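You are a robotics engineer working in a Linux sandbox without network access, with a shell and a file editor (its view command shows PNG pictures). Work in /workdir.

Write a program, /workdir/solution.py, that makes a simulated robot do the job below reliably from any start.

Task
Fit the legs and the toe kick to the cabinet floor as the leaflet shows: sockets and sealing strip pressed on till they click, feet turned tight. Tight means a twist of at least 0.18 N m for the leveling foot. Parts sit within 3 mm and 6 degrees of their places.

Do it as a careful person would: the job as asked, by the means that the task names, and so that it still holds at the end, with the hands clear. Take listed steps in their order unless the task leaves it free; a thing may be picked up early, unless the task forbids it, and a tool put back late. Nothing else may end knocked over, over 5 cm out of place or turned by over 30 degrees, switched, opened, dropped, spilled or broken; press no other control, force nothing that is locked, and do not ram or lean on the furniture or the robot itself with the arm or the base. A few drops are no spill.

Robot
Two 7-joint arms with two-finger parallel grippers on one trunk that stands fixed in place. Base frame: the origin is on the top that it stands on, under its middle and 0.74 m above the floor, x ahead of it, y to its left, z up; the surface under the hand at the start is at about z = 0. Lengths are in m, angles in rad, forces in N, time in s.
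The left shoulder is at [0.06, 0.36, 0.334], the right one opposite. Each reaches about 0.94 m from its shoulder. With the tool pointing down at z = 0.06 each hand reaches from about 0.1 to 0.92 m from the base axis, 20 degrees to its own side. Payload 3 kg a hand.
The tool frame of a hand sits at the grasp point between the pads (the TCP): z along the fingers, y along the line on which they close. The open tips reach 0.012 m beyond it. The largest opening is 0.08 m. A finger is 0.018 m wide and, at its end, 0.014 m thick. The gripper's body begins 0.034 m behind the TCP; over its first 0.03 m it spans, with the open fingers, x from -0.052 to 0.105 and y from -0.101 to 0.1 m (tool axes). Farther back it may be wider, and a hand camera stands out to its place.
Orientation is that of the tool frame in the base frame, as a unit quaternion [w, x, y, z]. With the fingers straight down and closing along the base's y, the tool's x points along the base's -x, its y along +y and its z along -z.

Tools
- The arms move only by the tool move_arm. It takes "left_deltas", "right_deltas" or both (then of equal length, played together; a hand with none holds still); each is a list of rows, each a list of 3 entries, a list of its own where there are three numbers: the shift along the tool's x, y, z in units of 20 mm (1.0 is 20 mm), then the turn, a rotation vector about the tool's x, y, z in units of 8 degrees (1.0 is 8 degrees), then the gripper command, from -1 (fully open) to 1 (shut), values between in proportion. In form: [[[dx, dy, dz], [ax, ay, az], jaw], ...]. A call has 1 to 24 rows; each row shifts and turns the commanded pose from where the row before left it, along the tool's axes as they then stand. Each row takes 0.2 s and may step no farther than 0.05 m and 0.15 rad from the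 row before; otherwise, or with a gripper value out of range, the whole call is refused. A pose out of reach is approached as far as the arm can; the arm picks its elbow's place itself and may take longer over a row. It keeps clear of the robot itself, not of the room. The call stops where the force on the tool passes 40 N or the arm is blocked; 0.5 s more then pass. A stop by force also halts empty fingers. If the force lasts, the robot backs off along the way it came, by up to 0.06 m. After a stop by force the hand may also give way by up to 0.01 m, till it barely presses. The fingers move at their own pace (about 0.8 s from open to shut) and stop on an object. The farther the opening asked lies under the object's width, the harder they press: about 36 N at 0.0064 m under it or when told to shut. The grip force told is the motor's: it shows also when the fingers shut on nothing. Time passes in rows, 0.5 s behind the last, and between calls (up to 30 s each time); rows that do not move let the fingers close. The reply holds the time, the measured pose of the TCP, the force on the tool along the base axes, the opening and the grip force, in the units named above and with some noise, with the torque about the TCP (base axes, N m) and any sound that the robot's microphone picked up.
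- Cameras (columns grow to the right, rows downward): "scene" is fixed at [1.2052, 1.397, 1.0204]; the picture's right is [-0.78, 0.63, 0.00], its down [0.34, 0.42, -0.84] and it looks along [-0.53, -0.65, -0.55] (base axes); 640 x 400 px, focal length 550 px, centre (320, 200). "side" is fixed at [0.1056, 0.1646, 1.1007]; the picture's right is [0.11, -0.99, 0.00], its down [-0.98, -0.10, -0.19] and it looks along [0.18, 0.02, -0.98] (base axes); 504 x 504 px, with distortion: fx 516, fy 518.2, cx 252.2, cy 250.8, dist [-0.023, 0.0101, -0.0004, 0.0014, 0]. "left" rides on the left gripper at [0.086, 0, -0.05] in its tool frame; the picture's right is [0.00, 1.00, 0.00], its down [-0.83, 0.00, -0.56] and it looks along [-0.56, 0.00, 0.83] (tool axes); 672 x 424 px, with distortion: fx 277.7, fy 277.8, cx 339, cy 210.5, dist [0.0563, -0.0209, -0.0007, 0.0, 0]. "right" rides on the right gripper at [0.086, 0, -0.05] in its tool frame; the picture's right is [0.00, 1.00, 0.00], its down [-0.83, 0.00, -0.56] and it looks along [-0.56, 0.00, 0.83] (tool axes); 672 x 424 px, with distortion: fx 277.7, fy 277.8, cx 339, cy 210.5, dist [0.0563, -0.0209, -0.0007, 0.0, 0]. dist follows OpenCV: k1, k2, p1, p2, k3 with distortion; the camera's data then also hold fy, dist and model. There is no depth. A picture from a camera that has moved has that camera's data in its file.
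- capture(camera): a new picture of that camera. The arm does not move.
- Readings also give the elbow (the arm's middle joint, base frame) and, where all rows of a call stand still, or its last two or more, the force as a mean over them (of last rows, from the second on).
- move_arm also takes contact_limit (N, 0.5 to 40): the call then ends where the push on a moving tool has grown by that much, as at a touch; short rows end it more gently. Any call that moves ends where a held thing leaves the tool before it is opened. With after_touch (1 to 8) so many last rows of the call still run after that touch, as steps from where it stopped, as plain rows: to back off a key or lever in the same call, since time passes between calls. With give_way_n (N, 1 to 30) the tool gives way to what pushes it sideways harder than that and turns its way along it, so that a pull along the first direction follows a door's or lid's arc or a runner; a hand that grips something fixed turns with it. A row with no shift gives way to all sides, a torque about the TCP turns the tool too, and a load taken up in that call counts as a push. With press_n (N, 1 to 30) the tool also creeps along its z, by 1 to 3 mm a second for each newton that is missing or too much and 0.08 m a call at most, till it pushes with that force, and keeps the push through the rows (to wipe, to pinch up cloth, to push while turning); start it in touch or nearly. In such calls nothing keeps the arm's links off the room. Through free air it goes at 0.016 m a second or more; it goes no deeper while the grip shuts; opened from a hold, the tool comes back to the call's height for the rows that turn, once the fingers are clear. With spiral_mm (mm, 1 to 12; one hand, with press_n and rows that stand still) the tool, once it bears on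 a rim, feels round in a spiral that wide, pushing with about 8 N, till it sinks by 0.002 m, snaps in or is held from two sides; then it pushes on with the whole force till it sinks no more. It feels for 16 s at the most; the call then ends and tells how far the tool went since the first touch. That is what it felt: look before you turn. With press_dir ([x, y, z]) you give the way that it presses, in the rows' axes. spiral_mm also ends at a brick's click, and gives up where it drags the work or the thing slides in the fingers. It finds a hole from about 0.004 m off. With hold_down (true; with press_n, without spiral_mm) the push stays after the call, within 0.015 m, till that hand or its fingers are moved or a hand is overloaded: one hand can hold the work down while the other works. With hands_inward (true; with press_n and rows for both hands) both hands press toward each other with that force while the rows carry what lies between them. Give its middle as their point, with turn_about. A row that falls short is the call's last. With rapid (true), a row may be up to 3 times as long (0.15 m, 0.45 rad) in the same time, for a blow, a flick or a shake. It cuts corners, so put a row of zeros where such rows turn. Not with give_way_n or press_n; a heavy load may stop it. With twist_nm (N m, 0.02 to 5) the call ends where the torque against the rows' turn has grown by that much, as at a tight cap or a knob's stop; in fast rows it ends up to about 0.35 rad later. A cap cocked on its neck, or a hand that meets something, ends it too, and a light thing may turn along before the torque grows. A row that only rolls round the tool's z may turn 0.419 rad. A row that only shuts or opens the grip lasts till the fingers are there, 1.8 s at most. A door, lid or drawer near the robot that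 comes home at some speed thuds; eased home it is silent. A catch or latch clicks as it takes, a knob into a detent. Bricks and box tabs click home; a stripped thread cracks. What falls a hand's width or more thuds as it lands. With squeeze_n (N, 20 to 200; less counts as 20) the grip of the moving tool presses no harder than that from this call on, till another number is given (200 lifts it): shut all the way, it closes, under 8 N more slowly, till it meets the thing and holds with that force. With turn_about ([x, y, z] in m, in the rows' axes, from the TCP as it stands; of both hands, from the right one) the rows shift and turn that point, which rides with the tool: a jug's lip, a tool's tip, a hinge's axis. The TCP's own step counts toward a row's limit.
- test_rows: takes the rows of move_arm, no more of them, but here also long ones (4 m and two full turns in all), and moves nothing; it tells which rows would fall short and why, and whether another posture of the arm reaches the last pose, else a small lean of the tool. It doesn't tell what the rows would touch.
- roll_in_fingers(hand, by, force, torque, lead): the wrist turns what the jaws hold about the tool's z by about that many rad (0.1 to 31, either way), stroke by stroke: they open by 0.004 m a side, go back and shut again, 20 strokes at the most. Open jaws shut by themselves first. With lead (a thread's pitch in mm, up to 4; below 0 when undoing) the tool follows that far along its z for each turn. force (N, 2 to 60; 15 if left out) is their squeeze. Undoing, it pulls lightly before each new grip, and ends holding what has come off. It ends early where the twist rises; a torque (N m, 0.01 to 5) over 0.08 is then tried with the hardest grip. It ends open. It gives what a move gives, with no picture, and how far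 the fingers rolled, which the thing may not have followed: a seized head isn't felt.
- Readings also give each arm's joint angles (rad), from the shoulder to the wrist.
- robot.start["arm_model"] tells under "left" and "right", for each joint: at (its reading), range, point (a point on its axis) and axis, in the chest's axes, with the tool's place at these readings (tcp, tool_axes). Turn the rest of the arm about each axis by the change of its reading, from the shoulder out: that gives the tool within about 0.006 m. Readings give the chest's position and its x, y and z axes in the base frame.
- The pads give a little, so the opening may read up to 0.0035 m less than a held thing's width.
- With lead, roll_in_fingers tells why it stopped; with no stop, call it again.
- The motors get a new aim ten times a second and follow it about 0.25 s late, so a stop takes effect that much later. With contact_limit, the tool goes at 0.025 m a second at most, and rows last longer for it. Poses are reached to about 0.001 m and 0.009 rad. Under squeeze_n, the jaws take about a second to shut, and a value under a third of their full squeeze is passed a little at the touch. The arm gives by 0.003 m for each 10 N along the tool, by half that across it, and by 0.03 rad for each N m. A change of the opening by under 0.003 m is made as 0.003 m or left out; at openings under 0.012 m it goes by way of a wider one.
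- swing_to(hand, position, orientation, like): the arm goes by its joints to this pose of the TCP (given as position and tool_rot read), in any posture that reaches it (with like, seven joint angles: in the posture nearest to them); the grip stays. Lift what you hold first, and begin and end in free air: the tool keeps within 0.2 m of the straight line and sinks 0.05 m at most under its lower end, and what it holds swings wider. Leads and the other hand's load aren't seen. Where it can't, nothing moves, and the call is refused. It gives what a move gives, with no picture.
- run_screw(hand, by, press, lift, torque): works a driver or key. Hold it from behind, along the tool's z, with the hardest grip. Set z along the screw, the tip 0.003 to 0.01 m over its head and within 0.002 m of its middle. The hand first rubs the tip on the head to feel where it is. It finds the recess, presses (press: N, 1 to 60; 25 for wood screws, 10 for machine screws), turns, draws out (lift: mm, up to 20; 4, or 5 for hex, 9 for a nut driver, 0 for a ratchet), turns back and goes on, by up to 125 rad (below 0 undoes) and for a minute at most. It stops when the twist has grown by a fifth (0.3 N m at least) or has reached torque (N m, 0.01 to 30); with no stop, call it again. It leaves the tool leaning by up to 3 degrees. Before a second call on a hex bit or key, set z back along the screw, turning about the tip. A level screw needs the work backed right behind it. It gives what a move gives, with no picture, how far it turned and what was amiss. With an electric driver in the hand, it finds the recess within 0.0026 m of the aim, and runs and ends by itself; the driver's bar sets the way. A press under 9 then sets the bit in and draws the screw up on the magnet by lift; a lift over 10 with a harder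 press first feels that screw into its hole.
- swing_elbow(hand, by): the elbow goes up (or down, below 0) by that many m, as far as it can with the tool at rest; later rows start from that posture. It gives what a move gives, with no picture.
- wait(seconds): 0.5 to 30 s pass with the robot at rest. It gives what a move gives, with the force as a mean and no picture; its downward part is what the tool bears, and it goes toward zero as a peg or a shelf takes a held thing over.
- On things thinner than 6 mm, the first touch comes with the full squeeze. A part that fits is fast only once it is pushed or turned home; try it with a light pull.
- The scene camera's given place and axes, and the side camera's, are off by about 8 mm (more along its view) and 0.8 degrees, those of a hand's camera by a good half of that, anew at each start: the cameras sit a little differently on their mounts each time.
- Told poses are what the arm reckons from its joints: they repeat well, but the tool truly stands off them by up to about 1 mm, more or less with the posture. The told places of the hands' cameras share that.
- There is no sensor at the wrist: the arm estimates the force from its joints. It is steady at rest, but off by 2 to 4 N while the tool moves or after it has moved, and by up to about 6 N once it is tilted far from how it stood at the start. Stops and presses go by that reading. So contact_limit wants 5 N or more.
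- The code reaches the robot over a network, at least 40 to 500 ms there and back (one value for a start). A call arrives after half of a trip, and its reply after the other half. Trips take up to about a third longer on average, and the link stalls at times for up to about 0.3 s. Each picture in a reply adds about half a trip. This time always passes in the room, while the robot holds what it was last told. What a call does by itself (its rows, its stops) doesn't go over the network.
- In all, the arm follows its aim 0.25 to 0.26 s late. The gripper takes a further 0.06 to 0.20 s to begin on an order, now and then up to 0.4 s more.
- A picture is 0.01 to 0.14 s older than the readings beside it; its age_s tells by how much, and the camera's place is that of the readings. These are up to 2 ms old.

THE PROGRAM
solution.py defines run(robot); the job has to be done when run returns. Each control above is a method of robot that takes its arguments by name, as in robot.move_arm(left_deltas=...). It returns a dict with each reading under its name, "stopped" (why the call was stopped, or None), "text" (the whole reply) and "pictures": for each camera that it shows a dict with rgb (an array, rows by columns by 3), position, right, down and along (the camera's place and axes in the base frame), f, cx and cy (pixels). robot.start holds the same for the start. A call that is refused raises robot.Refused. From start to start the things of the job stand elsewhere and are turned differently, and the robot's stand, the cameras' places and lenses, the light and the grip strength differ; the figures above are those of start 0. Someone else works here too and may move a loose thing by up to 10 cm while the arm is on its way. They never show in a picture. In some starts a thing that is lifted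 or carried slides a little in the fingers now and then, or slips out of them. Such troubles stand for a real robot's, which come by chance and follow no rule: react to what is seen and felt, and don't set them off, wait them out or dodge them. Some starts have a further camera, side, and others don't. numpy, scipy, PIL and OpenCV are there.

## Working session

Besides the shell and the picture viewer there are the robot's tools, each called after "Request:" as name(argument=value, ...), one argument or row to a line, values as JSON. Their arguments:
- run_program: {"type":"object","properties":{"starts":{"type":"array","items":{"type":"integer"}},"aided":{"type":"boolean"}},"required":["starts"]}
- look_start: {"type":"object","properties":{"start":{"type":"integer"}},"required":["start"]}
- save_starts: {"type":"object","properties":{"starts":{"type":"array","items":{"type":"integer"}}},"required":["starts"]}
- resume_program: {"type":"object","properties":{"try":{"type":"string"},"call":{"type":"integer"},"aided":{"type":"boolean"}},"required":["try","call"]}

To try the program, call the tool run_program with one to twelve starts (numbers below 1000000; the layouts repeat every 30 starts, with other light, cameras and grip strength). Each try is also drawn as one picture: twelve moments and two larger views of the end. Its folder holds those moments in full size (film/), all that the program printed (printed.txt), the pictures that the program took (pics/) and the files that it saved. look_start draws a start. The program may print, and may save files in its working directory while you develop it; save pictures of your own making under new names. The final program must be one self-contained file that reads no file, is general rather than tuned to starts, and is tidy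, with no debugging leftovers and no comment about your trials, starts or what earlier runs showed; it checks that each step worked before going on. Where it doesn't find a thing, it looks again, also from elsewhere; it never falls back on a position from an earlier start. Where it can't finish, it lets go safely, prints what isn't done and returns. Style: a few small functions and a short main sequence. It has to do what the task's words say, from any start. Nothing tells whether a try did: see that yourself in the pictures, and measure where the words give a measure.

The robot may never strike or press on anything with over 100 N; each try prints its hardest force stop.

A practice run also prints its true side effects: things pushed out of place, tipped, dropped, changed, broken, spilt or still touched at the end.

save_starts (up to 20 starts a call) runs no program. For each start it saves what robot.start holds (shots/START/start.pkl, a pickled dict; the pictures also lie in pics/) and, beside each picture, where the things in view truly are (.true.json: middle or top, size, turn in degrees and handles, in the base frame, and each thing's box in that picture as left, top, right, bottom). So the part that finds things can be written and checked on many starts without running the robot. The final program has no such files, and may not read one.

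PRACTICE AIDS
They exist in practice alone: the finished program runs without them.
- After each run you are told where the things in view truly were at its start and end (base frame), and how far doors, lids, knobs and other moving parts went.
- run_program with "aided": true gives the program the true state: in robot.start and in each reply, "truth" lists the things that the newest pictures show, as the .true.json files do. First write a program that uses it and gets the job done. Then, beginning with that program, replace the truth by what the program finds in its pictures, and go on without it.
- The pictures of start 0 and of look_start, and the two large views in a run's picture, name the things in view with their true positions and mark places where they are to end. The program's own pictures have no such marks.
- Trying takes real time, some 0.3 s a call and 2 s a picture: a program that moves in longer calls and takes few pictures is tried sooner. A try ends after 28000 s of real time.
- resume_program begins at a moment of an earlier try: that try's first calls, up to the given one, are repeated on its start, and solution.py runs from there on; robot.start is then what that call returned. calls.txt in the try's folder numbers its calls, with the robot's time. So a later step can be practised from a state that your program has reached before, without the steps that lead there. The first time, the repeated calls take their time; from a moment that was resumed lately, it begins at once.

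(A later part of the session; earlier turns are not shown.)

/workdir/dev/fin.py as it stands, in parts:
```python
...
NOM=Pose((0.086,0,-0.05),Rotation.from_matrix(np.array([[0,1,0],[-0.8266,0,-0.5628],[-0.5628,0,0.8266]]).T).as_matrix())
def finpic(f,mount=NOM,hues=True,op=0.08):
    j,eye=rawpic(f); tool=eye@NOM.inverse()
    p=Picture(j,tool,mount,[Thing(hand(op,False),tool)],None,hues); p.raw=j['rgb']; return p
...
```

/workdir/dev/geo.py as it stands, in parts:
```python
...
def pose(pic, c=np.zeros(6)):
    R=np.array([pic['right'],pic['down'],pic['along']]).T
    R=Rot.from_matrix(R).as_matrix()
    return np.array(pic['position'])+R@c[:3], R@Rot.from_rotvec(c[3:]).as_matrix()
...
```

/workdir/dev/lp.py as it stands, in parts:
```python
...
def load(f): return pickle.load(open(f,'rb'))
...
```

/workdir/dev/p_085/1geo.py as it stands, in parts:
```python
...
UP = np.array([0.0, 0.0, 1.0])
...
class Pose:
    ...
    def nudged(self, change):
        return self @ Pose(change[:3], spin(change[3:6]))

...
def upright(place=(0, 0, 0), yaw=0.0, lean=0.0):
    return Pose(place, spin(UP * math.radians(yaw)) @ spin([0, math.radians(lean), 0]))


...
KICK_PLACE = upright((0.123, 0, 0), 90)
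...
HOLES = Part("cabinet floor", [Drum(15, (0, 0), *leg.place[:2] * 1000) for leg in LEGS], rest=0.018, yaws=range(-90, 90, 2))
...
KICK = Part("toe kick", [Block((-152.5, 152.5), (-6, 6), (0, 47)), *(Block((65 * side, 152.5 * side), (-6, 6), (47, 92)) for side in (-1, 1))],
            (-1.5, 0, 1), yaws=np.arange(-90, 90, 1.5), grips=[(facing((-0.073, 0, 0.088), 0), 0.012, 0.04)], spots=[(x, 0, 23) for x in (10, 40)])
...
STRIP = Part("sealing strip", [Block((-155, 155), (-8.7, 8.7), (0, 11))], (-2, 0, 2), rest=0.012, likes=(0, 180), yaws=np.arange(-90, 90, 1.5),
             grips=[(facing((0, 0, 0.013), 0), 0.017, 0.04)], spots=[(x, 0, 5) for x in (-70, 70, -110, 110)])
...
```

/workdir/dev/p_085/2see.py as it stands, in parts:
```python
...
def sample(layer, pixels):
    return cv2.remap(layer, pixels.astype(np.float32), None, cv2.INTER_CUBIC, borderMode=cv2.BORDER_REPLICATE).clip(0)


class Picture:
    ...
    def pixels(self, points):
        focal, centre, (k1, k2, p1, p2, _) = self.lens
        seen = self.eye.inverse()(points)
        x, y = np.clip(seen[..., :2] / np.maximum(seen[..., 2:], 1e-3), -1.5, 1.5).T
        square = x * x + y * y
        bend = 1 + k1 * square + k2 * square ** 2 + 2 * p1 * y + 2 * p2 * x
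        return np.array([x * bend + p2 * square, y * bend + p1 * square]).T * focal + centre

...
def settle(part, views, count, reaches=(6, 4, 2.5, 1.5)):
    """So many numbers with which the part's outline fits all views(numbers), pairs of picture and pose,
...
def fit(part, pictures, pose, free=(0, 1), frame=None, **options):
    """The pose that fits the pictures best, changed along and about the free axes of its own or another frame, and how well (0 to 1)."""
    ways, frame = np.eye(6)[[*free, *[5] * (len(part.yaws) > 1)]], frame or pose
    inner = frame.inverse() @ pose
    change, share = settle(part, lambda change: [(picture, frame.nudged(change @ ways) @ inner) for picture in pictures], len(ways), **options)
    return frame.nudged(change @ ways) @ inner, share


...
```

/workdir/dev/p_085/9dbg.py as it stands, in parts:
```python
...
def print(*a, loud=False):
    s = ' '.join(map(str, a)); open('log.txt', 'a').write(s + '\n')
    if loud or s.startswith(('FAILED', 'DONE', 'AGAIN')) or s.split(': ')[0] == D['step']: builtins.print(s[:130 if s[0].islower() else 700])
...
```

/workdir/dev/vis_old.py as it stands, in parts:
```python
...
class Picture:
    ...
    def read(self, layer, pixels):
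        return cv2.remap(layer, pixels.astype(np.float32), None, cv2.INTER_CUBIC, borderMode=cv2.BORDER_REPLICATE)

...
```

View /tmp/a.png

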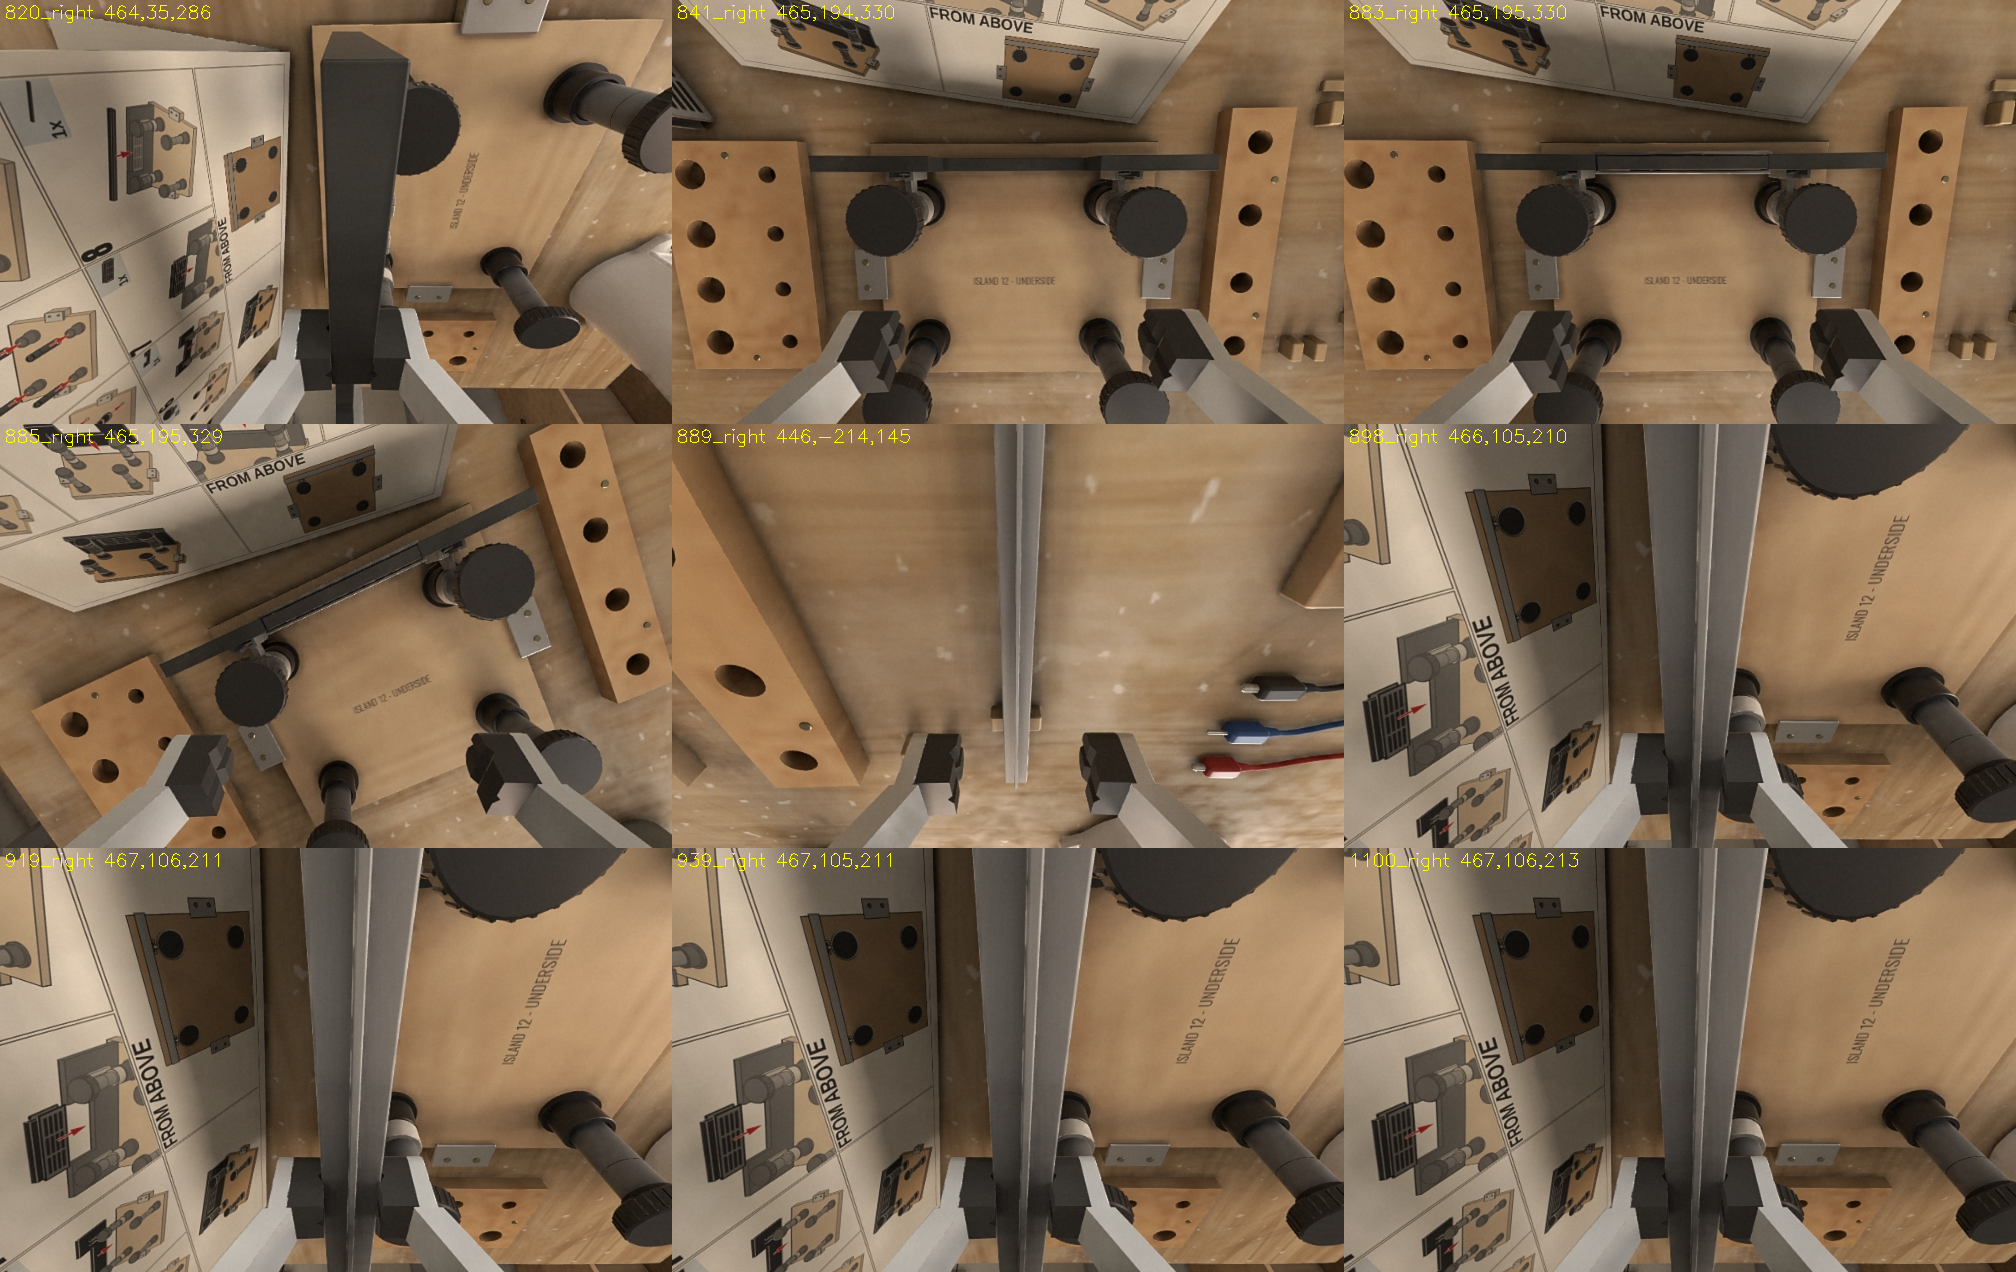

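```bash
cd /workdir/runs/085_start103; python3 - <<'EOF'
import cv2,numpy as np,glob,json
F=sorted(glob.glob('pics/*.png'),key=lambda f:int(f.split('/')[1].split('_')[0]))
F=[f for f in F if int(f.split('/')[1].split('_')[0])>=770]
print([f[5:-4] for f in F])
EOF
sed -n 800,900p calls.txt | awk '{printf "%s:%s:%s ",$1,$2,substr($4,1,1)}'; echo; sed -n 1085,1154p calls.txt | awk '{printf "%s:%s:%s ",$1,$2,substr($4,1,1)}'; cd /workdir/dev; cat p/1geo.py | sed -n 75,199p
```

```text
['770_right', '772_right', '777_left', '787_left', '813_right', '815_right', '819_right', '829_right', '831_right', '833_right', '835_right', '837_right', '839_right', '843_right', '845_right', '847_right', '849_right', '851_right', '866_right', '868_right', '870_right', '872_right', '886_right', '888_right', '890_right', '893_right', '895_right', '897_right', '900_right', '902_right', '904_right', '906_right', '920_right', '922_right', '924_right', '927_right', '929_right', '931_right', '934_right', '936_right', '938_right', '940_right', '954_right', '956_right', '958_right', '961_right', '963_right', '965_right', '968_right', '970_right', '972_right', '974_right', '989_right', '991_right', '993_right', '996_right', '998_right', '1000_right', '1003_right', '1005_right', '1007_right', '1009_right', '1011_right', '1013_right', '1027_right', '1029_right', '1031_right', '1034_right', '1036_right', '1038_right', '1041_right', '1043_right', '1045_right', '1047_right', '1049_right', '1056_left', '1098_left', '1143_left', '1186_left']
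800:1352.9:m 801:1353.7:m 802:1354.4:m 803:1359.0:m 804:1360.5:m 805:1361.9:m 806:1363.4:m 807:1368.5:s 808:1368.5:c 809:1370.5:s 810:1370.6:c 811:1372.5:s 812:1372.6:c 813:1380.5:s 814:1380.5:c 815:1402.7:m 816:1408.9:s 817:1410.3:m 818:1412.0:m 819:1412.7:m 820:1413.5:m 821:1414.2:m 822:1415.0:m 823:1418.6:m 824:1420.3:m 825:1421.7:m 826:1423.0:m 827:1427.6:s 828:1427.7:c 829:1430.3:s 830:1430.4:c 831:1434.0:s 832:1434.0:c 833:1454.1:s 834:1454.2:c 835:1456.4:s 836:1456.5:c 837:1460.0:s 838:1460.0:c 839:1461.1:m 840:1463.6:s 841:1463.6:c 842:1465.6:s 843:1465.7:c 844:1467.6:s 845:1467.7:c 846:1475.6:s 847:1475.6:c 848:1498.1:m 849:1504.3:s 850:1505.7:m 851:1507.4:m 852:1508.1:m 853:1508.9:m 854:1509.6:m 855:1510.4:m 856:1514.2:m 857:1515.8:m 858:1517.1:m 859:1518.6:m 860:1523.3:s 861:1523.3:c 862:1526.0:s 863:1526.0:c 864:1529.6:s 865:1529.7:c 866:1550.3:s 867:1550.4:c 868:1552.6:s 869:1552.6:c 870:1556.1:s 871:1556.2:c 872:1557.3:m 873:1559.7:s 874:1559.8:c 875:1561.8:s 876:1561.8:c 877:1563.8:s 878:1563.8:c 879:1571.7:s 880:1571.8:c 881:1590.5:m 882:1596.7:s 883:1598.0:m 884:1599.7:m 885:1600.4:m 886:1601.2:m 887:1601.9:m 888:1602.7:m 889:1606.6:m 890:1608.2:m 891:1609.5:m 892:1611.0:m 893:1615.6:s 894:1615.6:c 895:1618.2:s 896:1618.3:c 897:1621.9:s 898:1621.9:c 899:1639.2:s 900:1639.2:c 
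1085:2073.0:t 1086:2078.3:m 1087:2079.2:m 1088:2081.5:m 1089:2082.3:m 1090:2083.2:m 1091:2084.2:m 1092:2085.0:m 1093:2085.7:m 1094:2086.5:m 1095:2087.2:m 1096:2088.2:m 1097:2089.1:m 1098:2090.1:m 1099:2090.8:m 1100:2091.8:m 1101:2092.7:m 1102:2093.7:m 1103:2094.6:m 1104:2096.0:m 1105:2097.8:m 1106:2100.9:m 1107:2104.7:s 1108:2107.7:s 1109:2109.2:m 1110:2113.3:m 1111:2115.6:m 1112:2119.2:s 1113:2122.4:s 1114:2124.5:m 1115:2124.6:c 1116:2125.4:m 1117:2128.0:m 1118:2128.9:m 1119:2130.3:m 1120:2135.4:m 1121:2135.5:t 1122:2137.3:m 1123:2139.1:s 1124:2139.8:m 1125:2140.8:m 1126:2141.8:m 1127:2142.7:m 1128:2143.5:m 1129:2144.3:m 1130:2145.3:m 1131:2146.2:m 1132:2147.0:m 1133:2147.7:m 1134:2148.7:m 1135:2149.4:m 1136:2150.4:m 1137:2151.3:m 1138:2152.1:m 1139:2153.1:m 1140:2154.0:m 1141:2155.4:m 1142:2157.1:m 1143:2160.3:m 1144:2164.4:s 1145:2168.5:s 1146:2170.0:m         self.middle, self.half = self.axes @ bounds.mean(1), np.ptp(bounds, axis=1) / 2

    def distance(self, points):
        return (abs((points - self.middle) @ self.axes) - self.half).max(-1)

    def edges(self, eye):
        """Rows of a point on an edge, the edge's direction and a point on its inner side."""
        rows = []
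        for axis, first, second in itertools.product(range(3), (-1, 1), (-1, 1)):
            count = min(math.ceil(self.half[axis] / 0.001), 5 + int(self.half[axis] / 0.003))
            rows += [(np.roll([(2 * i + 1) / count - 1, first, second], axis) * self.half, axis) for i in range(count)]
        return np.array([[*self.middle + self.axes @ out, *self.axes[:, axis], *self.middle] for out, axis in rows])


class Drum:
    """An upright cylinder."""

    def __init__(self, width, zs, x=0, y=0):
        self.middle, self.radius, self.half = np.array([x, y, np.mean(zs)]) / 1000, width / 2000, np.ptp(zs) / 2000

    def distance(self, points):
        way = points - self.middle
        return np.maximum(np.hypot(way[..., 0], way[..., 1]) - self.radius, abs(way[..., 2]) - self.half)

    def edges(self, eye):
        way = eye - self.middle
        bearing = math.degrees(math.atan2(way[1], way[0]))
        spread = math.degrees(math.acos(self.radius / max(self.radius, np.hypot(*way[:2]))))
        rows = [(heading(angle), z, heading(angle + 90)) for angle in range(0, 360, 10) for z in {-self.half, self.half}]
        rows += [(heading(bearing + side), z, UP) for side in (-spread, spread) for z in np.arange(0.001 - self.half, self.half, 0.003)]
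        return np.array([[*self.middle + out * self.radius + UP * z, *along, *self.middle] for out, z, along in rows])


class Part:
    """A shape with what it takes to see and to hold it.

    tint: the mix of red, green and blue in which it stands out; mouth: the dark opening in its top; rest: its height
    as it is laid out; sunk: how much of it may be hidden as it stands; likes: the turns that leave it the same;
    yaws: the turns to search; grips: the tool's pose on it, the width held and the opening to come with;
    spots: where to take it when it has fallen."""

    def __init__(self, name, solids, tint=(-1, 0, 0), mouth=None, rest=0.0, sunk=-1.0, likes=(0,), yaws=(0,), grips=(), spots=()):
        self.name, self.solids, self.tint, self.mouth, self.rest = name, solids, np.float32(tint), mouth, rest
        self.sunk, self.likes, self.yaws, self.grips, self.spots = sunk, likes, yaws, grips, np.array(spots) / 1000
        self.points = np.vstack([[*solid.edges(UP)[:, :3], solid.middle] for solid in solids])
        self.middle = (self.points.min(0) + self.points.max(0)) / 2

    def distance(self, points):
        return np.min([solid.distance(points) for solid in self.solids], 0)

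    def outline(self, eye):
        """Rows of point and direction of the edges that stand out, seen from the eye, with the part on their left."""
        rows = np.vstack([solid.edges(eye) for solid in self.solids])
        sight = (eye - rows[:, :3]) / np.linalg.norm(eye - rows[:, :3], axis=1, keepdims=True)
        steps = np.outer((-1, 1), np.geomspace(0.0005, 0.2, 40)).reshape(-1, 1, 1)
        rows = rows[self.distance(rows[:, :3] + steps * sight).min(0) > -0.00005]
        if self.mouth and eye[2] > self.mouth.middle[2]:
            rim = self.mouth.edges(eye)
            rim[:, 6:] += (rim[:, :3] - rim[:, 6:]) * 2 * (self.tint.sum() > 0)
            rows = np.vstack([rows, rim])
        left = (np.cross(rows[:, 3:6], rows[:, 6:] - rows[:, :3]) * (eye - rows[:, :3])).sum(1, keepdims=True)
        return np.c_[rows[:, :3], rows[:, 3:6] * np.sign(left)]


class Thing:
    def __init__(self, part, pose, fitted=False, fallen=False):
        self.part, self.pose, self.fitted, self.fallen, self.tries = part, pose, fitted, fallen, itertools.count()
        self.nudges = itertools.cycle([0, 0, *(heading(angle) * 0.001 for angle in (180, 0, 270, 90))])

    def heights(self):
        return self.pose(self.part.points)[:, 2]

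    def distance(self, points):
        return self.part.distance(self.pose.inverse()(points))

    def gap(self, other):
        return min(one.distance(two.pose(two.part.points)).min() for one, two in ((self, other), (other, self)))

    def room(self, others=()):
        """How near it comes to the table and to other things."""
        return min([self.heights().min(), *map(self.gap, others)])


@functools.cache
def hand(opening, body=True):
    fingers = [Block((-half, half), side * (opening * 500 + np.array(ys)), zs)
               for side in (-1, 1) for half, ys, zs in ((9, (0, 14), (-12, 12)), (11, (3, 26), (-34, -8)))]
    palm = [Block((-20, 20), (-102, 102), (-110, -34)), Block((-52, 105), (-16, 16), (-82, -46)), Block((-50, 50), (-50, 50), (-250, -110))]
    return Part("hand", fingers + palm * body)


ROUND = np.arange(0, 360, 7.5)
LEANS = (0, 15, 30)
LIES = [upright(lean=lean) @ upright(yaw=90) for lean in (0, 35, 60, 90, 105, 140, 180, -90)]
FRONT_LEGS = [upright((0.08, -0.1, 0)), upright((0.08, 0.1, 0))]
LEGS = [FRONT_LEGS[0], upright((-0.08, -0.1, 0)), FRONT_LEGS[1], upright((-0.08, 0.1, 0))]
KICK_PLACE = upright((0.123, 0, 0), 90)
HOLE = Part("hole", [Drum(15, (0, 0))])
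HOLES = Part("cabinet floor", [Drum(15, (0, 0), *leg.place[:2] * 1000) for leg in LEGS], rest=0.018, yaws=range(-90, 90, 2))
BOARD = Part("board", [Block((-124, 146), (-153, 153), (-18, 0))])
CLAMPS = Part("clamps", [Block((-30, 35), (135 * side, 180 * side), (-18, 8)) for side in (-1, 1)])
RACK = Part("rack", [Block((-36, 36), (-36, 36), (0, 15))])
LEAFLET = Part("leaflet", [Block((0, 3), (-210, 210), (6, 303), lean=30)], (0, 0, 1), yaws=np.arange(-30, 30, 1.5))
STAND = Part("leaflet", [Block((-2, 150), (-212, 212), (0, 306), lean=30)])
SOCKET = Part("socket", [Drum(48, (0, 5)), Drum(38, (5, 26.6)), Drum(14, (-12, 0))], mouth=Drum(28.6, (25, 25)), rest=0.015, sunk=-0.0001, likes=ROUND,
              grips=[(facing((0, 0, 0.022), 0, lean), 0.038, 0.054) for lean in LEANS], spots=[(0, 0, z) for z in (16, 22, 2.5)])
TUBE = Part("tube", [Drum(27.4, (0, 75))], (-1.5, 0, 1), Drum(22, (74.4, 74.4)), sunk=0.045, likes=ROUND,
            grips=[(facing((0, 0, 0.06), 0, lean), 0.028, 0.046) for lean in LEANS], spots=[(0, 0, z) for z in (37, 60, 15)])
CLIP = Part("clip", [Drum(36.3, (0, 16)), Block((17, 34.3), (-2.5, 2.5), (0, 16)), Block((34.3, 37.5), (-8, 8), (0, 17))], (0, 0, 1),
            Drum(28.4, (16, 16)), yaws=range(0, 360, 10),
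            grips=[(facing((x, 0, 0.019), yaw, lean), width, width + 0.011) for lean in (*LEANS, 45, 60) for x, width, yaws in
                   ((0.0098, 0.056, (-90, 90)), (0, 0.037, (0, 25, -25, 50, -50, 130, -130))) for yaw in yaws], spots=[(0, 0, 8), (10, 0, 8), (36, 0, 8), (10, 0, 19)])
FOOT = Part("foot", [Drum(53.3, (25, 37)), Drum(20, (0, 25))], (-1.5, 0, 1), rest=0.003, sunk=0.0249, likes=ROUND,
            grips=[(facing((0, 0, 0.035), 0, lean), 0.054, 0.064) for lean in (12, 0, 24)], spots=[(0, 0, z) for z in (31, 12, 35)])
KICK = Part("toe kick", [Block((-152.5, 152.5), (-6, 6), (0, 47)), *(Block((65 * side, 152.5 * side), (-6, 6), (47, 92)) for side in (-1, 1))],
            (-1.5, 0, 1), yaws=np.arange(-90, 90, 1.5), grips=[(facing((-0.073, 0, 0.088), 0), 0.012, 0.04)], spots=[(x, 0, 23) for x in (10, 40)])
GRILLE = Part("grille", [Block((-65, 65), (-6, 6), (6, 51)), *(Block((-70, 70), (6.5 * side, 8.7 * side), (0, 41)) for side in (-1, 1))],
              (-1.5, 0, 2), likes=(0, 180), yaws=range(-90, 90, 3),
              grips=[(facing((x, 0, 0.044), yaw), 0.017, 0.04 + abs(yaw) / 2000) for yaw in (0, -20, 20, -40, 40) for x in (0, -0.025, 0.025)],
              spots=[(x, 0, 25) for x in (-52, 52, -30, 30)])
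STRIP = Part("sealing strip", [Block((-155, 155), (-8.7, 8.7), (0, 11))], (-2, 0, 2), rest=0.012, likes=(0, 180), yaws=np.arange(-90, 90, 1.5),
             grips=[(facing((0, 0, 0.013), 0), 0.017, 0.04)], spots=[(x, 0, 5) for x in (-70, 70, -110, 110)])
FLAT = KICK, GRILLE, STRIP
```

```bash
cd /workdir/dev; cat > t86.py <<'EOF'
exec(open('/workdir/dev/fin.py').read())
from multiprocessing import Pool
def rcal(run):
    S=shots(run); K=[k for k in S if 'right' in S[k]][:7]; P=[finpic(S[k],hues=False) for k in K]
    f0=Pose((0.342,0.195,0.018))
    def views(n):
        for p in P: p.eye=p.tool@NOM.nudged(n[:6])
        return [(p,f0.nudged([*n[6:8],0,0,0,n[8]])) for p in P]
    n,sh=settle(HOLES,views,9,reaches=(12,12,9,7,5,3,2,1.5)); return NOM.nudged(n[:6]),views(n)[0][1]
def pics(run): return sorted([f for f in glob.glob(f'/workdir/runs/{run}/pics/*_right.png') if '000_' not in f],key=lambda f:int(f.split('/')[-1].split('_')[0]))
def shots(run): return {int(f.split('/')[-1].split('_')[0]):f for f in pics(run)}
def one(s):
    run=f'085_start{s}'; m,fl=rcal(run); F=pics(run); out=[f'{s} floor {ps(fl)}']
    pickle.dump((m.place,m.axes,fl.place,fl.axes),open(f'/tmp/cal{s}.pkl','wb'))
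    for i,f in enumerate(F):
        pos=np.array(json.load(open(f[:-3]+'json'))['position'])*1000
        if abs(pos[1]+214)<12 and abs(pos[2]-145)<8:
            p=finpic(f,m,False,0.04); prior=Pose((p.tool.place[0]+0.02*np.sign(pos[0]-380),p.tool.place[1],0.012))
            r=fit(STRIP,[p],prior,frame=upright(prior.place)); out.append(f'  take {f.split("/")[-1]} prior {ps(prior)} -> {ps(r[0])} {r[1]:.2f}')
            if s!=103 and len(out)<3:
                P=[finpic(g,m,False) for g in F[i-2:i]]; goal=fl@KICK_PLACE
                out.append('  kick '+' | '.join('%s %.2f'%(ps(a),b) for a,b in (fit(KICK,P,goal@Pose((sl,0,0))) for sl in (0,-0.004,0.004))))
            out.append('  next %s'%(np.array(json.load(open(F[i+1][:-3]+'json'))['position'])*1000))
    return '\n'.join(out)
with Pool(6) as P: print('\n'.join(P.map(one,[110,111,109,108,102,103])))
EOF
nproc; time python3 t86.py
cd /workdir/runs/085_start103; python3 - <<'EOF'
import cv2,numpy as np,glob,json
ims=[]
for n in ('819_right','829_right','843_right','845_right','849_right','851_right'):
    f=f'pics/{n}.png'; im=cv2.imread(f); j=json.load(open(f[:-3]+'json')); cv2.putText(im,f[5:-4]+' %d,%d,%d'%tuple(np.array(j['position'])*1000),(4,18),0,0.6,(0,255,255),1); ims.append(im)
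cv2.imwrite('/tmp/a.png',np.vstack([np.hstack(ims[i:i+3]) for i in range(0,6,3)]))
EOF
sed -n 150,210p /workdir/dev/p/2see.py
```

```text
2
110 floor [343.27 195.24  18.  ] 0.1 t0.0
  take 889_right.png prior [ 380.93 -214.88   12.  ] -0.0 t0.0 -> [ 381.07 -215.1    12.  ] 0.0 t0.0 0.91
  kick [467.67 195.14  18.  ] 90.0 t0.0 0.56 | [467.69 191.84  18.  ] 90.0 t0.0 0.61 | [467.63 198.98  18.  ] 90.0 t0.0 0.61
  next [466.8 105.6 210.1]
  take 1022_right.png prior [ 380.5  -215.42   12.  ] -0.0 t0.0 -> [ 381.5  -214.88   12.  ] -0.0 t0.0 0.92
  next [467.5 105.9 210.8]
111 floor [343.23 194.11  18.  ] 0.1 t0.0
  take 812_right.png prior [ 380.03 -215.88   12.  ] -0.0 t0.0 -> [ 379.81 -216.15   12.  ] 0.1 t0.0 0.94
  kick [466.59 196.22  18.  ] 90.1 t0.0 0.49 | [466.62 187.39  18.  ] 90.1 t0.0 0.46 | [466.59 196.18  18.  ] 90.1 t0.0 0.49
  next [466.5 110.1 210.6]
109 floor [342.44 194.31  18.  ] -0.1 t0.0
  take 812_right.png prior [ 379.24 -215.48   12.  ] -0.0 t0.0 -> [ 379.56 -215.53   12.  ] -0.0 t0.0 0.98
  kick [466.24 195.86  18.  ] 89.7 t0.0 0.56 | [466.26 187.02  18.  ] 89.7 t0.0 0.55 | [466.24 195.86  18.  ] 89.7 t0.0 0.56
  next [465.3 110.8 210.1]
108 floor [342.32 196.12  18.  ] -0.1 t0.0
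  take 859_right.png prior [ 380.02 -214.27   12.  ] -0.0 t0.0 -> [ 379.76 -214.55   12.  ] -0.1 t0.0 0.97
  kick [465.49 196.93  18.  ] 90.0 t0.0 0.48 | [465.51 190.6   18.  ] 90.0 t0.0 0.45 | [465.49 196.92  18.  ] 90.0 t0.0 0.49
  next [466.2 109.8 210.2]
102 floor [341.78 194.32  18.  ] 0.1 t0.0
  take 814_right.png prior [ 378.49 -215.41   12.  ] -0.0 t0.0 -> [ 378.98 -215.7    12.  ] 0.1 t0.0 1.00
  kick [465.29 195.47  18.  ] 90.1 t0.0 0.76 | [465.29 187.23  18.  ] 90.0 t0.0 0.69 | [465.29 195.47  18.  ] 90.1 t0.0 0.76
  next [465.7 110.1 210.6]
103 floor [343.17 194.64  18.  ] 0.1 t0.0
  take 819_right.png prior [ 381.56 -215.79   12.  ] -0.0 t0.0 -> [ 381.46 -214.14   12.  ] 0.2 t0.0 0.92
  next [319.2 -80.2 355.1]
    """Of a pose and its reverse, the one in which the opening looks darker than the wall; all three are heights on the part."""
    def closed(pose):
        shades = [sample(picture.rgb, picture.pixels(pose([[UP * mouth, UP * wall]]))).mean(2)[0] for picture in pictures
                  if (pose.inverse()(picture.eye.place)[2] - mouth) * np.sign(mouth - wall) > 0.045]
        return np.median([inner / outer for inner, outer in shades] or [0.7])
    return min((pose, pose @ upright(UP * height, lean=180)), key=closed)


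def channels_first(kick, pictures):
    """The toe kick's pose with its y on the side of the channels, which show as light marks on the dark face."""
    face = np.array([(x * side, 6, z) for x in range(80, 120, 2) for side in (-1, 1) for z in range(30, 65, 5)]) / 1000

    def marked(pose):
        shades = [sample(picture.rgb, picture.pixels(pose(face))[None]).mean(2) for picture in pictures if pose.inverse()(picture.eye.place)[1] > 0.025]
        return min((shade.std() / shade.mean() for shade in shades), default=0.18)
    return max((kick, kick @ upright(yaw=180)), key=marked)


def seam_first(tube, pictures):
    """The lying tube's pose with its z toward the open end, near which a dark seam runs round it."""
    def seam(pose):
        dips = []
        for picture in pictures:
            x, y, _ = pose.inverse()(picture.eye.place)
            wall = [[heading(math.degrees(math.atan2(y, x)) + turn) * 0.0137 + UP * z for z in np.arange(0.051, 0.06, 0.0005)] for turn in range(-40, 41, 5)]
            shades = np.log(sample(picture.rgb, picture.pixels(pose(wall))).mean(2) + 10).mean(0)
            dips.append(max(np.minimum(shades[:-8], shades[8:]) - shades[4:-4]))
        return np.mean(dips)
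    return max((tube, tube @ upright(UP * 0.075, lean=180)), key=seam)


def tip_first(clip, pictures):
    """The clip's pose with its z toward the tip of its head; lying on that tip, it holds its head up."""
    def both(pose):
        return sorted((pose, pose @ upright(UP * 0.016, 180, 180)), key=lambda one: one.tilt)
    if abs(clip.axes[2, 2]) < 0.975:
        return max(both(clip), key=lambda pose: np.median([picture.greys(pose([[(0.036, 0, 0.02)]]), []) for picture in pictures]))
    sloping = fit(CLIP, pictures, both(clip)[0], (0, 1, 2, 4))[0]
    return both(sloping)[1] if sloping.axes[2, 0] > 0.07 else both(clip)[0]


def right_way(part, pose, pictures):
    """Settles what the outline leaves open about a part's pose."""
    if part is TUBE:
        return seam_first(pose, pictures) if abs(pose.axes[2, 2]) < 0.85 else mouth_first(pose, pictures, 0.075, 0.03, 0.075)
    if part is STRIP:
        return mouth_first(pose, pictures, 0, 0.011, 0.011)
    return channels_first(pose, pictures) if part is KICK else tip_first(pose, pictures) if part is CLIP else pose


def lying(part, pictures, point, known):
    """A part as it has fallen near a point among known things, and how well it fits; it leans only where that fits clearly better."""
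    def best(found, count):
        return sorted(found, key=lambda pair: -pair[1] * (Thing(part, pair[0]).room(known) > -0.004))[:count]
    size = np.linalg.norm(part.points - part.middle, axis=1).max()
    lies, yaws = [lie @ Pose(-part.middle) for lie in LIES], np.arange(0, 360, min(7.5, 0.3 / size))
    level = best([fit(part, pictures, pose, (0, 1, 2, 5), upright(pose.place)) for lie in lies for top in (0, 0.017)
                  for pose in search(part, pictures, point * (1, 1, 0) + UP * (top - Thing(part, lie).room()), size + 0.01, lie, yaws)[:2]], 6)
    leaning = best([fit(part, pictures, pose, range(5), reaches=(15, 12, 9, 6, 4, 2.5, 1.5)[skip:]) for pose, _ in level for skip in (0, 3)], 1)
    pose, share = leaning[0] if leaning[0][1] > level[0][1] + 0.08 else level[0]
    return Thing(part, right_way(part, pose, pictures), fallen=True), share
real	0m4.172s
user	0m7.268s
sys	0m0.488s
```

View /tmp/a.png

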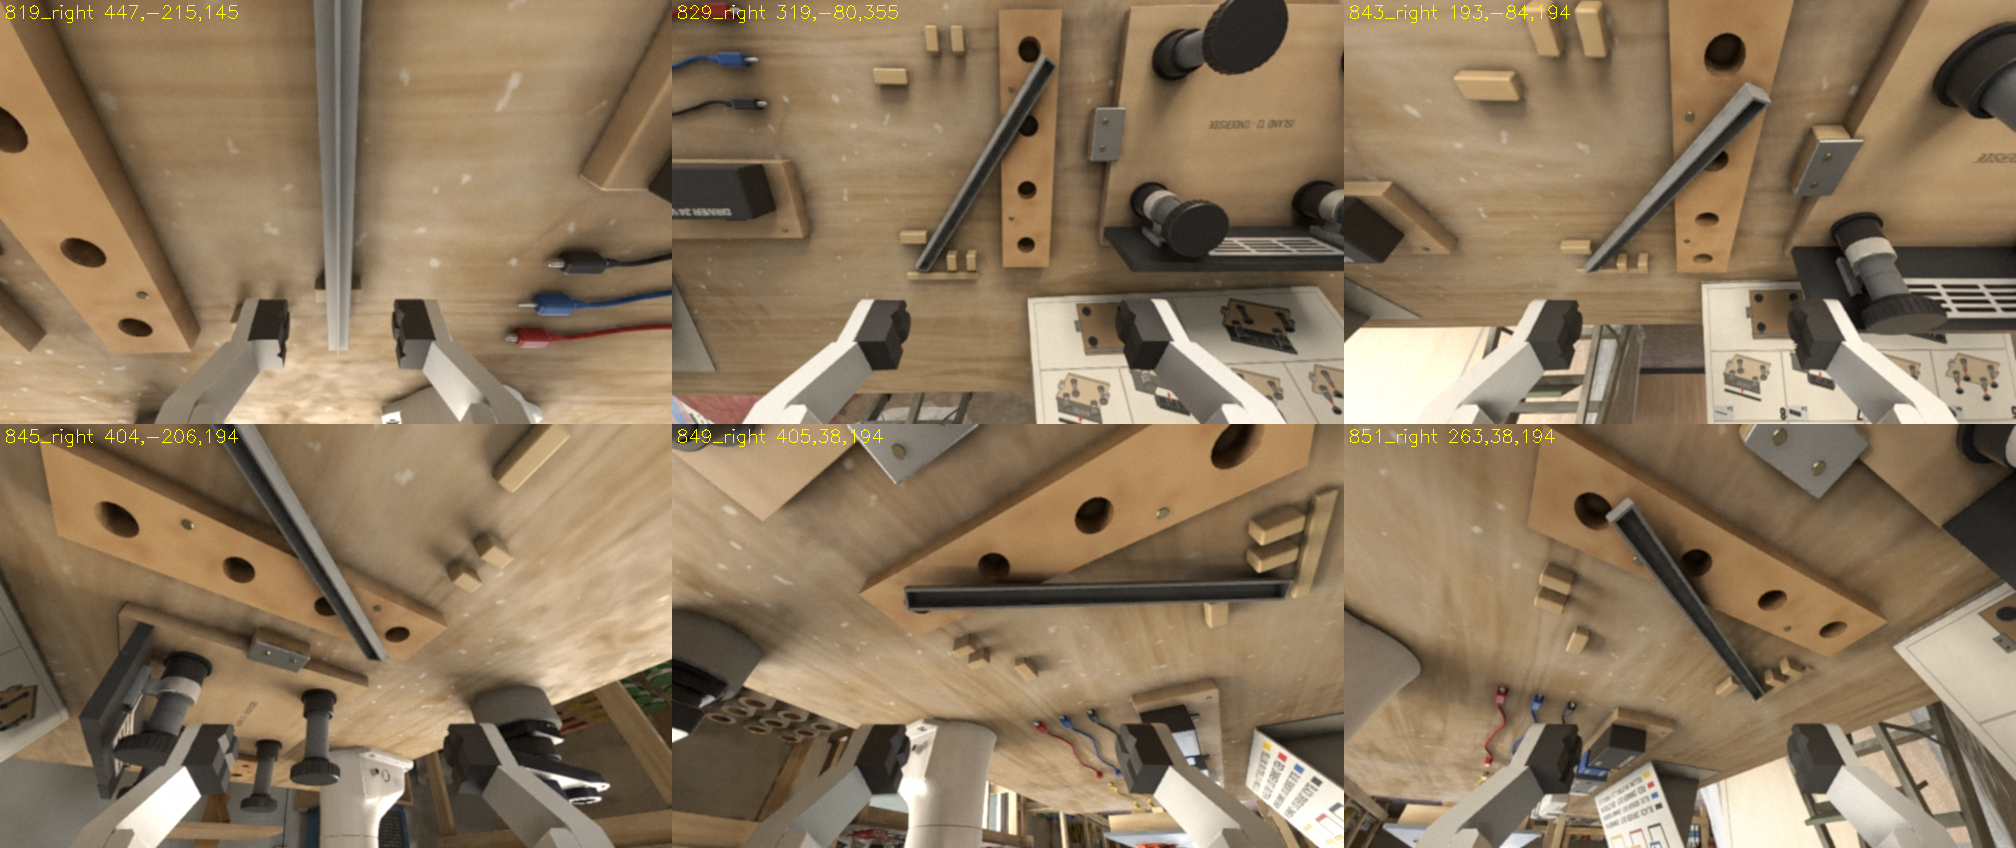

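```bash
cd /workdir/dev; sed -n 1,62p p/2see.py; cat > t87.py <<'EOF'
s=open('/workdir/dev/t86.py').read(); exec(s[:s.index('def one')])
def lengthwise(part, pictures, pose):
    end, _, top = part.points.max(0)
    def contrast(slide):
        spots = pose([[(side * (end + out) + slide, y, top) for side in (-1, 1) for y in (-0.003, 0, 0.003) for out in outs]
                      for outs in ((-0.0005, -0.0015), (0.0005, 0.0015))])
        return sum(np.subtract(*(sample(picture.rgb, picture.pixels(spots)) @ part.tint).mean(1)) for picture in pictures)
    X=np.arange(-0.008, 0.008, 0.0002); C=np.array([contrast(x) for x in X]); i=C.argmax()
    return pose @ Pose((X[i], 0, 0)), C[i], C[abs(X-X[i])>0.002].max()
import re
def one(run):
    m,fl=rcal(run); F=pics(run); out=[f'{run} floor y {fl.place[1]*1000:.1f}']
    pos=[np.array(json.load(open(f[:-3]+'json'))['position'])*1000 for f in F]
    idx=[i for i in range(len(F)-1) if all(abs(pos[k]-(465,195,330)).max()<6 for k in (i,i+1)) and abs(pos[i-1]-(465,195,330)).max()>6]
    tk=[i for i in range(len(F)) if abs(pos[i][1]+214)<12 and abs(pos[i][2]-145)<8]
    prs=[i for i in range(len(F)-1) if abs(pos[i]-(465,195,330)).max()<6]; prs=[i for i in prs[::2]]
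    for i in prs:
        part,goal=(STRIP,fl@KICK_PLACE+UP*0.084) if tk and i>tk[0] else (KICK,fl@KICK_PLACE)
        P=[finpic(g,m,False) for g in F[i:i+2]]
        old=max((fit(part,P,goal@Pose((sl,0,0))) for sl in (0,-0.004,0.004)),key=lambda r:r[1]); first=fit(part,P,goal)
        new=lengthwise(part,P,first[0]); out.append('%s old %.1f first %.1f (%.2f) new %.1f (%.0f/%.0f)'%(part.name[:4],old[0].place[1]*1000,first[0].place[1]*1000,first[1],new[0].place[1]*1000,new[1],new[2]))
    return ' | '.join(out)
with Pool(2) as P: print('\n'.join(P.map(one,[f'085_start{s}' for s in range(100,112)]+[f'079_start{s}' for s in (21,23,24,25,26,27,29)])))
EOF
time python3 t87.py; for n in 1056 1098 1143; do python3 -c "
import json;j=json.load(open('/workdir/runs/085_start103/pics/${n}_left.json'));print({k:[round(x,3) for x in j[k]] for k in ('position','right','down','along')})"; done
```

```text
# ---- Seeing ----

GROUND = np.vstack([np.dstack(np.meshgrid(np.arange(0.05, 0.66, 0.004), np.arange(-0.3, 0.67, 0.004), [z])) for z in (0.01, 0.025, 0.04)])


def sample(layer, pixels):
    return cv2.remap(layer, pixels.astype(np.float32), None, cv2.INTER_CUBIC, borderMode=cv2.BORDER_REPLICATE).clip(0)


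class Picture:
    """A hand camera's picture. Its hues, in which grey parts stand out from wood even in the shade, serve to find fallen things."""

    def __init__(self, shot, tool, mount, covers, held, hues):
        self.tool, self.eye, self.covers, self.held = tool, tool @ mount, covers, held
        self.lens = np.array([shot["f"], shot.get("fy", shot["f"])]), np.array([shot["cx"], shot["cy"]]), shot.get("dist", np.zeros(5))
        self.rgb = cv2.GaussianBlur(shot["rgb"].astype(np.float32), (0, 0), 0.7)
        self.hues = 120 * ((self.rgb + 6) / (self.rgb.mean(2, keepdims=True) + 6)) ** 2
        self.layers = [self.hues, self.rgb] if hues else [self.rgb]

    def pixels(self, points):
        focal, centre, (k1, k2, p1, p2, _) = self.lens
        seen = self.eye.inverse()(points)
        x, y = np.clip(seen[..., :2] / np.maximum(seen[..., 2:], 1e-3), -1.5, 1.5).T
        square = x * x + y * y
        bend = 1 + k1 * square + k2 * square ** 2 + 2 * p1 * y + 2 * p2 * x
        return np.array([x * bend + p2 * square, y * bend + p1 * square]).T * focal + centre

    def holds(self, pixels):
        return (abs(pixels / self.rgb.shape[1::-1] - 0.5) < 0.49).all(-1)

    def greys(self, points, known):
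        """How grey the points look; endless where they are out of sight or behind a fitted thing."""
        hidden, pixels = np.zeros(self.rgb.shape[:2], np.float32), self.pixels(points)
        for thing in known:
            if thing.fitted:
                cv2.fillConvexPoly(hidden, cv2.convexHull(np.int32(self.pixels(thing.pose(thing.part.points)))), 1)
        shown = self.holds(pixels) & (sample(cv2.dilate(hidden, np.ones((7, 7))), pixels) < 0.5)
        return np.where(shown, sample(self.hues, pixels) @ (-1, 0, 1), np.inf)

    def outline(self, part, pose):
        """The part's outline as far as it is in the picture and not hidden."""
        edges = part.outline(pose.inverse()(self.eye.place))
        points = pose(edges[:, :3])
        sight = np.linspace(self.eye.place, points, 90)
        shown = self.holds(self.pixels(points)) & ((edges[:, 2] > part.sunk) | (part is self.held or pose.tilt > 15))
        for cover in self.covers:
            shown &= (cover.distance(sight).min(0) > 0.0015) | (cover.part.name == part.name)
        return edges[shown]

    def crossings(self, part, edges, pose, reach):
        """Where the picture's edges cross the part's, the normals there and how distinct they are (0 to 1)."""
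        pixels = self.pixels(pose(edges[:, :3]))
        along = self.pixels(pose(edges[:, :3] + 1e-4 * edges[:, 3:])) - pixels
        inward = along[:, ::-1] * [1, -1] / (np.linalg.norm(along, axis=1, keepdims=True) + 1e-12)
        steps = np.arange(-reach - 1, reach + 1.1, 0.5)
        colours = np.array([sample(layer, pixels[:, None] + steps[:, None] * inward[:, None]) for layer in self.layers])
        change = (colours[:, :, 2:] - colours[:, :, :-2]) / (colours.mean((2, 3), keepdims=True) + 20)
        rise = (change @ part.tint).max(0)
        if part is self.held:
            rise = np.maximum(rise, 0.4 * np.linalg.norm(change[-1], axis=2))
        before, peak, after = rise[:, :-2], rise[:, 1:-1], rise[:, 2:]
        merit = np.where((peak >= before) & (peak >= after), peak, 0) * np.exp(-0.5 * (steps[2:-2] / reach) ** 2)
085_start100 floor y 194.1 | toe  old 194.4 first 194.4 (0.95) new 194.4 (72/47) | toe  old 195.1 first 195.1 (0.56) new 194.9 (69/49) | toe  old 188.9 first 192.8 (0.46) new 189.0 (59/46) | toe  old 188.8 first 191.6 (0.45) new 188.8 (56/40)
085_start101 floor y 196.1 | toe  old 196.4 first 196.4 (0.97) new 190.8 (57/53) | toe  old 197.7 first 197.7 (0.74) new 197.7 (66/59) | seal old 198.5 first 195.8 (0.83) new 198.6 (100/67) | seal old 195.6 first 195.6 (0.90) new 195.6 (120/47)
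085_start102 floor y 194.3 | toe  old 195.3 first 195.2 (0.91) new 195.2 (79/73) | toe  old 195.5 first 195.5 (0.76) new 195.5 (79/58) | seal old 195.6 first 195.6 (0.90) new 195.8 (120/77) | seal old 193.4 first 194.0 (0.84) new 194.2 (112/89)
085_start103 floor y 194.6 | toe  old 194.4 first 194.4 (0.95) new 194.4 (70/40) | toe  old 187.6 first 196.2 (0.49) new 196.4 (64/39)
085_start104 floor y 194.8 | toe  old 195.6 first 195.6 (0.92) new 195.4 (72/48) | toe  old 196.8 first 196.8 (0.49) new 196.8 (77/52) | seal old 197.9 first 197.9 (0.88) new 197.9 (126/55) | seal old 194.7 first 194.6 (0.84) new 195.0 (99/69)
085_start105 floor y 196.2 | toe  old 196.8 first 196.8 (0.95) new 196.8 (78/42) | toe  old 197.9 first 197.9 (0.52) new 197.9 (78/44) | seal old 199.2 first 199.2 (0.89) new 199.2 (125/59) | seal old 196.3 first 196.2 (0.86) new 196.2 (119/63)
085_start106 floor y 194.4 | toe  old 193.9 first 193.9 (0.99) new 193.9 (57/53) | toe  old 195.6 first 195.6 (0.65) new 188.2 (50/48) | seal old 194.5 first 194.5 (0.91) new 194.1 (104/50)
085_start107 floor y 195.0 | toe  old 195.5 first 195.5 (0.98) new 190.9 (54/50) | toe  old 197.2 first 197.2 (0.74) new 197.2 (69/54) | seal old 197.4 first 197.4 (0.90) new 197.2 (109/58) | seal old 195.6 first 195.6 (0.92) new 195.6 (116/45)
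085_start108 floor y 196.1 | toe  old 196.6 first 196.6 (0.96) new 196.8 (77/44) | toe  old 196.9 first 196.9 (0.48) new 196.7 (73/32) | seal old 196.9 first 196.9 (0.90) new 196.7 (101/56)
085_start109 floor y 194.3 | toe  old 193.9 first 193.9 (0.95) new 193.9 (46/32) | toe  old 195.9 first 195.9 (0.56) new 195.9 (54/28) | seal old 196.4 first 196.4 (0.90) new 196.6 (73/40) | seal old 193.1 first 193.1 (0.89) new 193.1 (83/37)
085_start110 floor y 195.2 | toe  old 195.9 first 195.9 (0.95) new 195.9 (85/50) | toe  old 191.8 first 195.1 (0.56) new 198.9 (82/48)
085_start111 floor y 194.1 | toe  old 194.5 first 194.5 (0.95) new 194.5 (69/34) | toe  old 196.2 first 196.2 (0.49) new 196.2 (62/25) | seal old 196.5 first 196.5 (0.88) new 196.5 (93/47) | seal old 193.9 first 193.9 (0.90) new 193.5 (92/55)
079_start21 floor y 196.1 | toe  old 196.4 first 196.4 (0.96) new 196.4 (84/45) | toe  old 197.8 first 197.8 (0.49) new 197.6 (85/46) | seal old 197.6 first 197.6 (0.91) new 197.6 (123/51) | seal old 196.4 first 196.4 (0.91) new 196.4 (123/54)
079_start23 floor y 194.9 | toe  old 194.7 first 194.7 (0.97) new 186.9 (59/52) | toe  old 196.6 first 196.6 (0.55) new 196.6 (62/32) | seal old 195.3 first 195.3 (0.88) new 195.3 (81/59)
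079_start24 floor y 195.3 | toe  old 194.8 first 194.8 (0.95) new 194.8 (65/49) | toe  old 196.0 first 196.0 (0.50) new 195.8 (71/52) | seal old 195.8 first 195.8 (0.87) new 196.2 (104/66)
079_start25 floor y 195.8 | toe  old 196.5 first 196.5 (0.95) new 196.7 (60/33) | toe  old 198.1 first 198.1 (0.66) new 198.1 (67/35) | seal old 199.3 first 199.3 (0.89) new 199.5 (103/55) | seal old 196.0 first 196.0 (0.89) new 195.8 (100/43)
079_start26 floor y 194.8 | toe  old 195.1 first 195.1 (0.97) new 195.3 (66/60) | toe  old 196.4 first 196.4 (0.78) new 196.4 (63/54) | seal old 195.7 first 195.7 (0.90) new 195.3 (101/61)
079_start27 floor y 195.5 | toe  old 195.3 first 195.3 (0.95) new 195.1 (77/47) | toe  old 197.2 first 197.2 (0.49) new 197.0 (74/45) | seal old 196.7 first 196.7 (0.89) new 196.9 (115/54) | seal old 196.1 first 196.1 (0.90) new 196.1 (115/49)
079_start29 floor y 195.6 | toe  old 195.6 first 195.6 (0.95) new 195.6 (57/34) | toe  old 197.2 first 197.2 (0.57) new 197.0 (64/35) | seal old 196.6 first 196.6 (0.90) new 196.4 (92/53) | seal old 195.0 first 195.0 (0.90) new 195.0 (95/51)
{'position': [0.334, -0.157, 0.157], 'right': [0.414, 0.91, -0.0], 'down': [0.859, -0.391, 0.33], 'along': [0.3, -0.137, -0.944]}
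{'position': [0.333, -0.157, 0.156], 'right': [0.424, 0.906, 0.002], 'down': [0.855, -0.401, 0.328], 'along': [0.298, -0.138, -0.945]}
{'position': [0.332, -0.155, 0.157], 'right': [0.419, 0.908, 0.002], 'down': [0.856, -0.396, 0.332], 'along': [0.302, -0.137, -0.943]}
real	0m27.675s
user	0m51.534s
sys	0m0.703s
```

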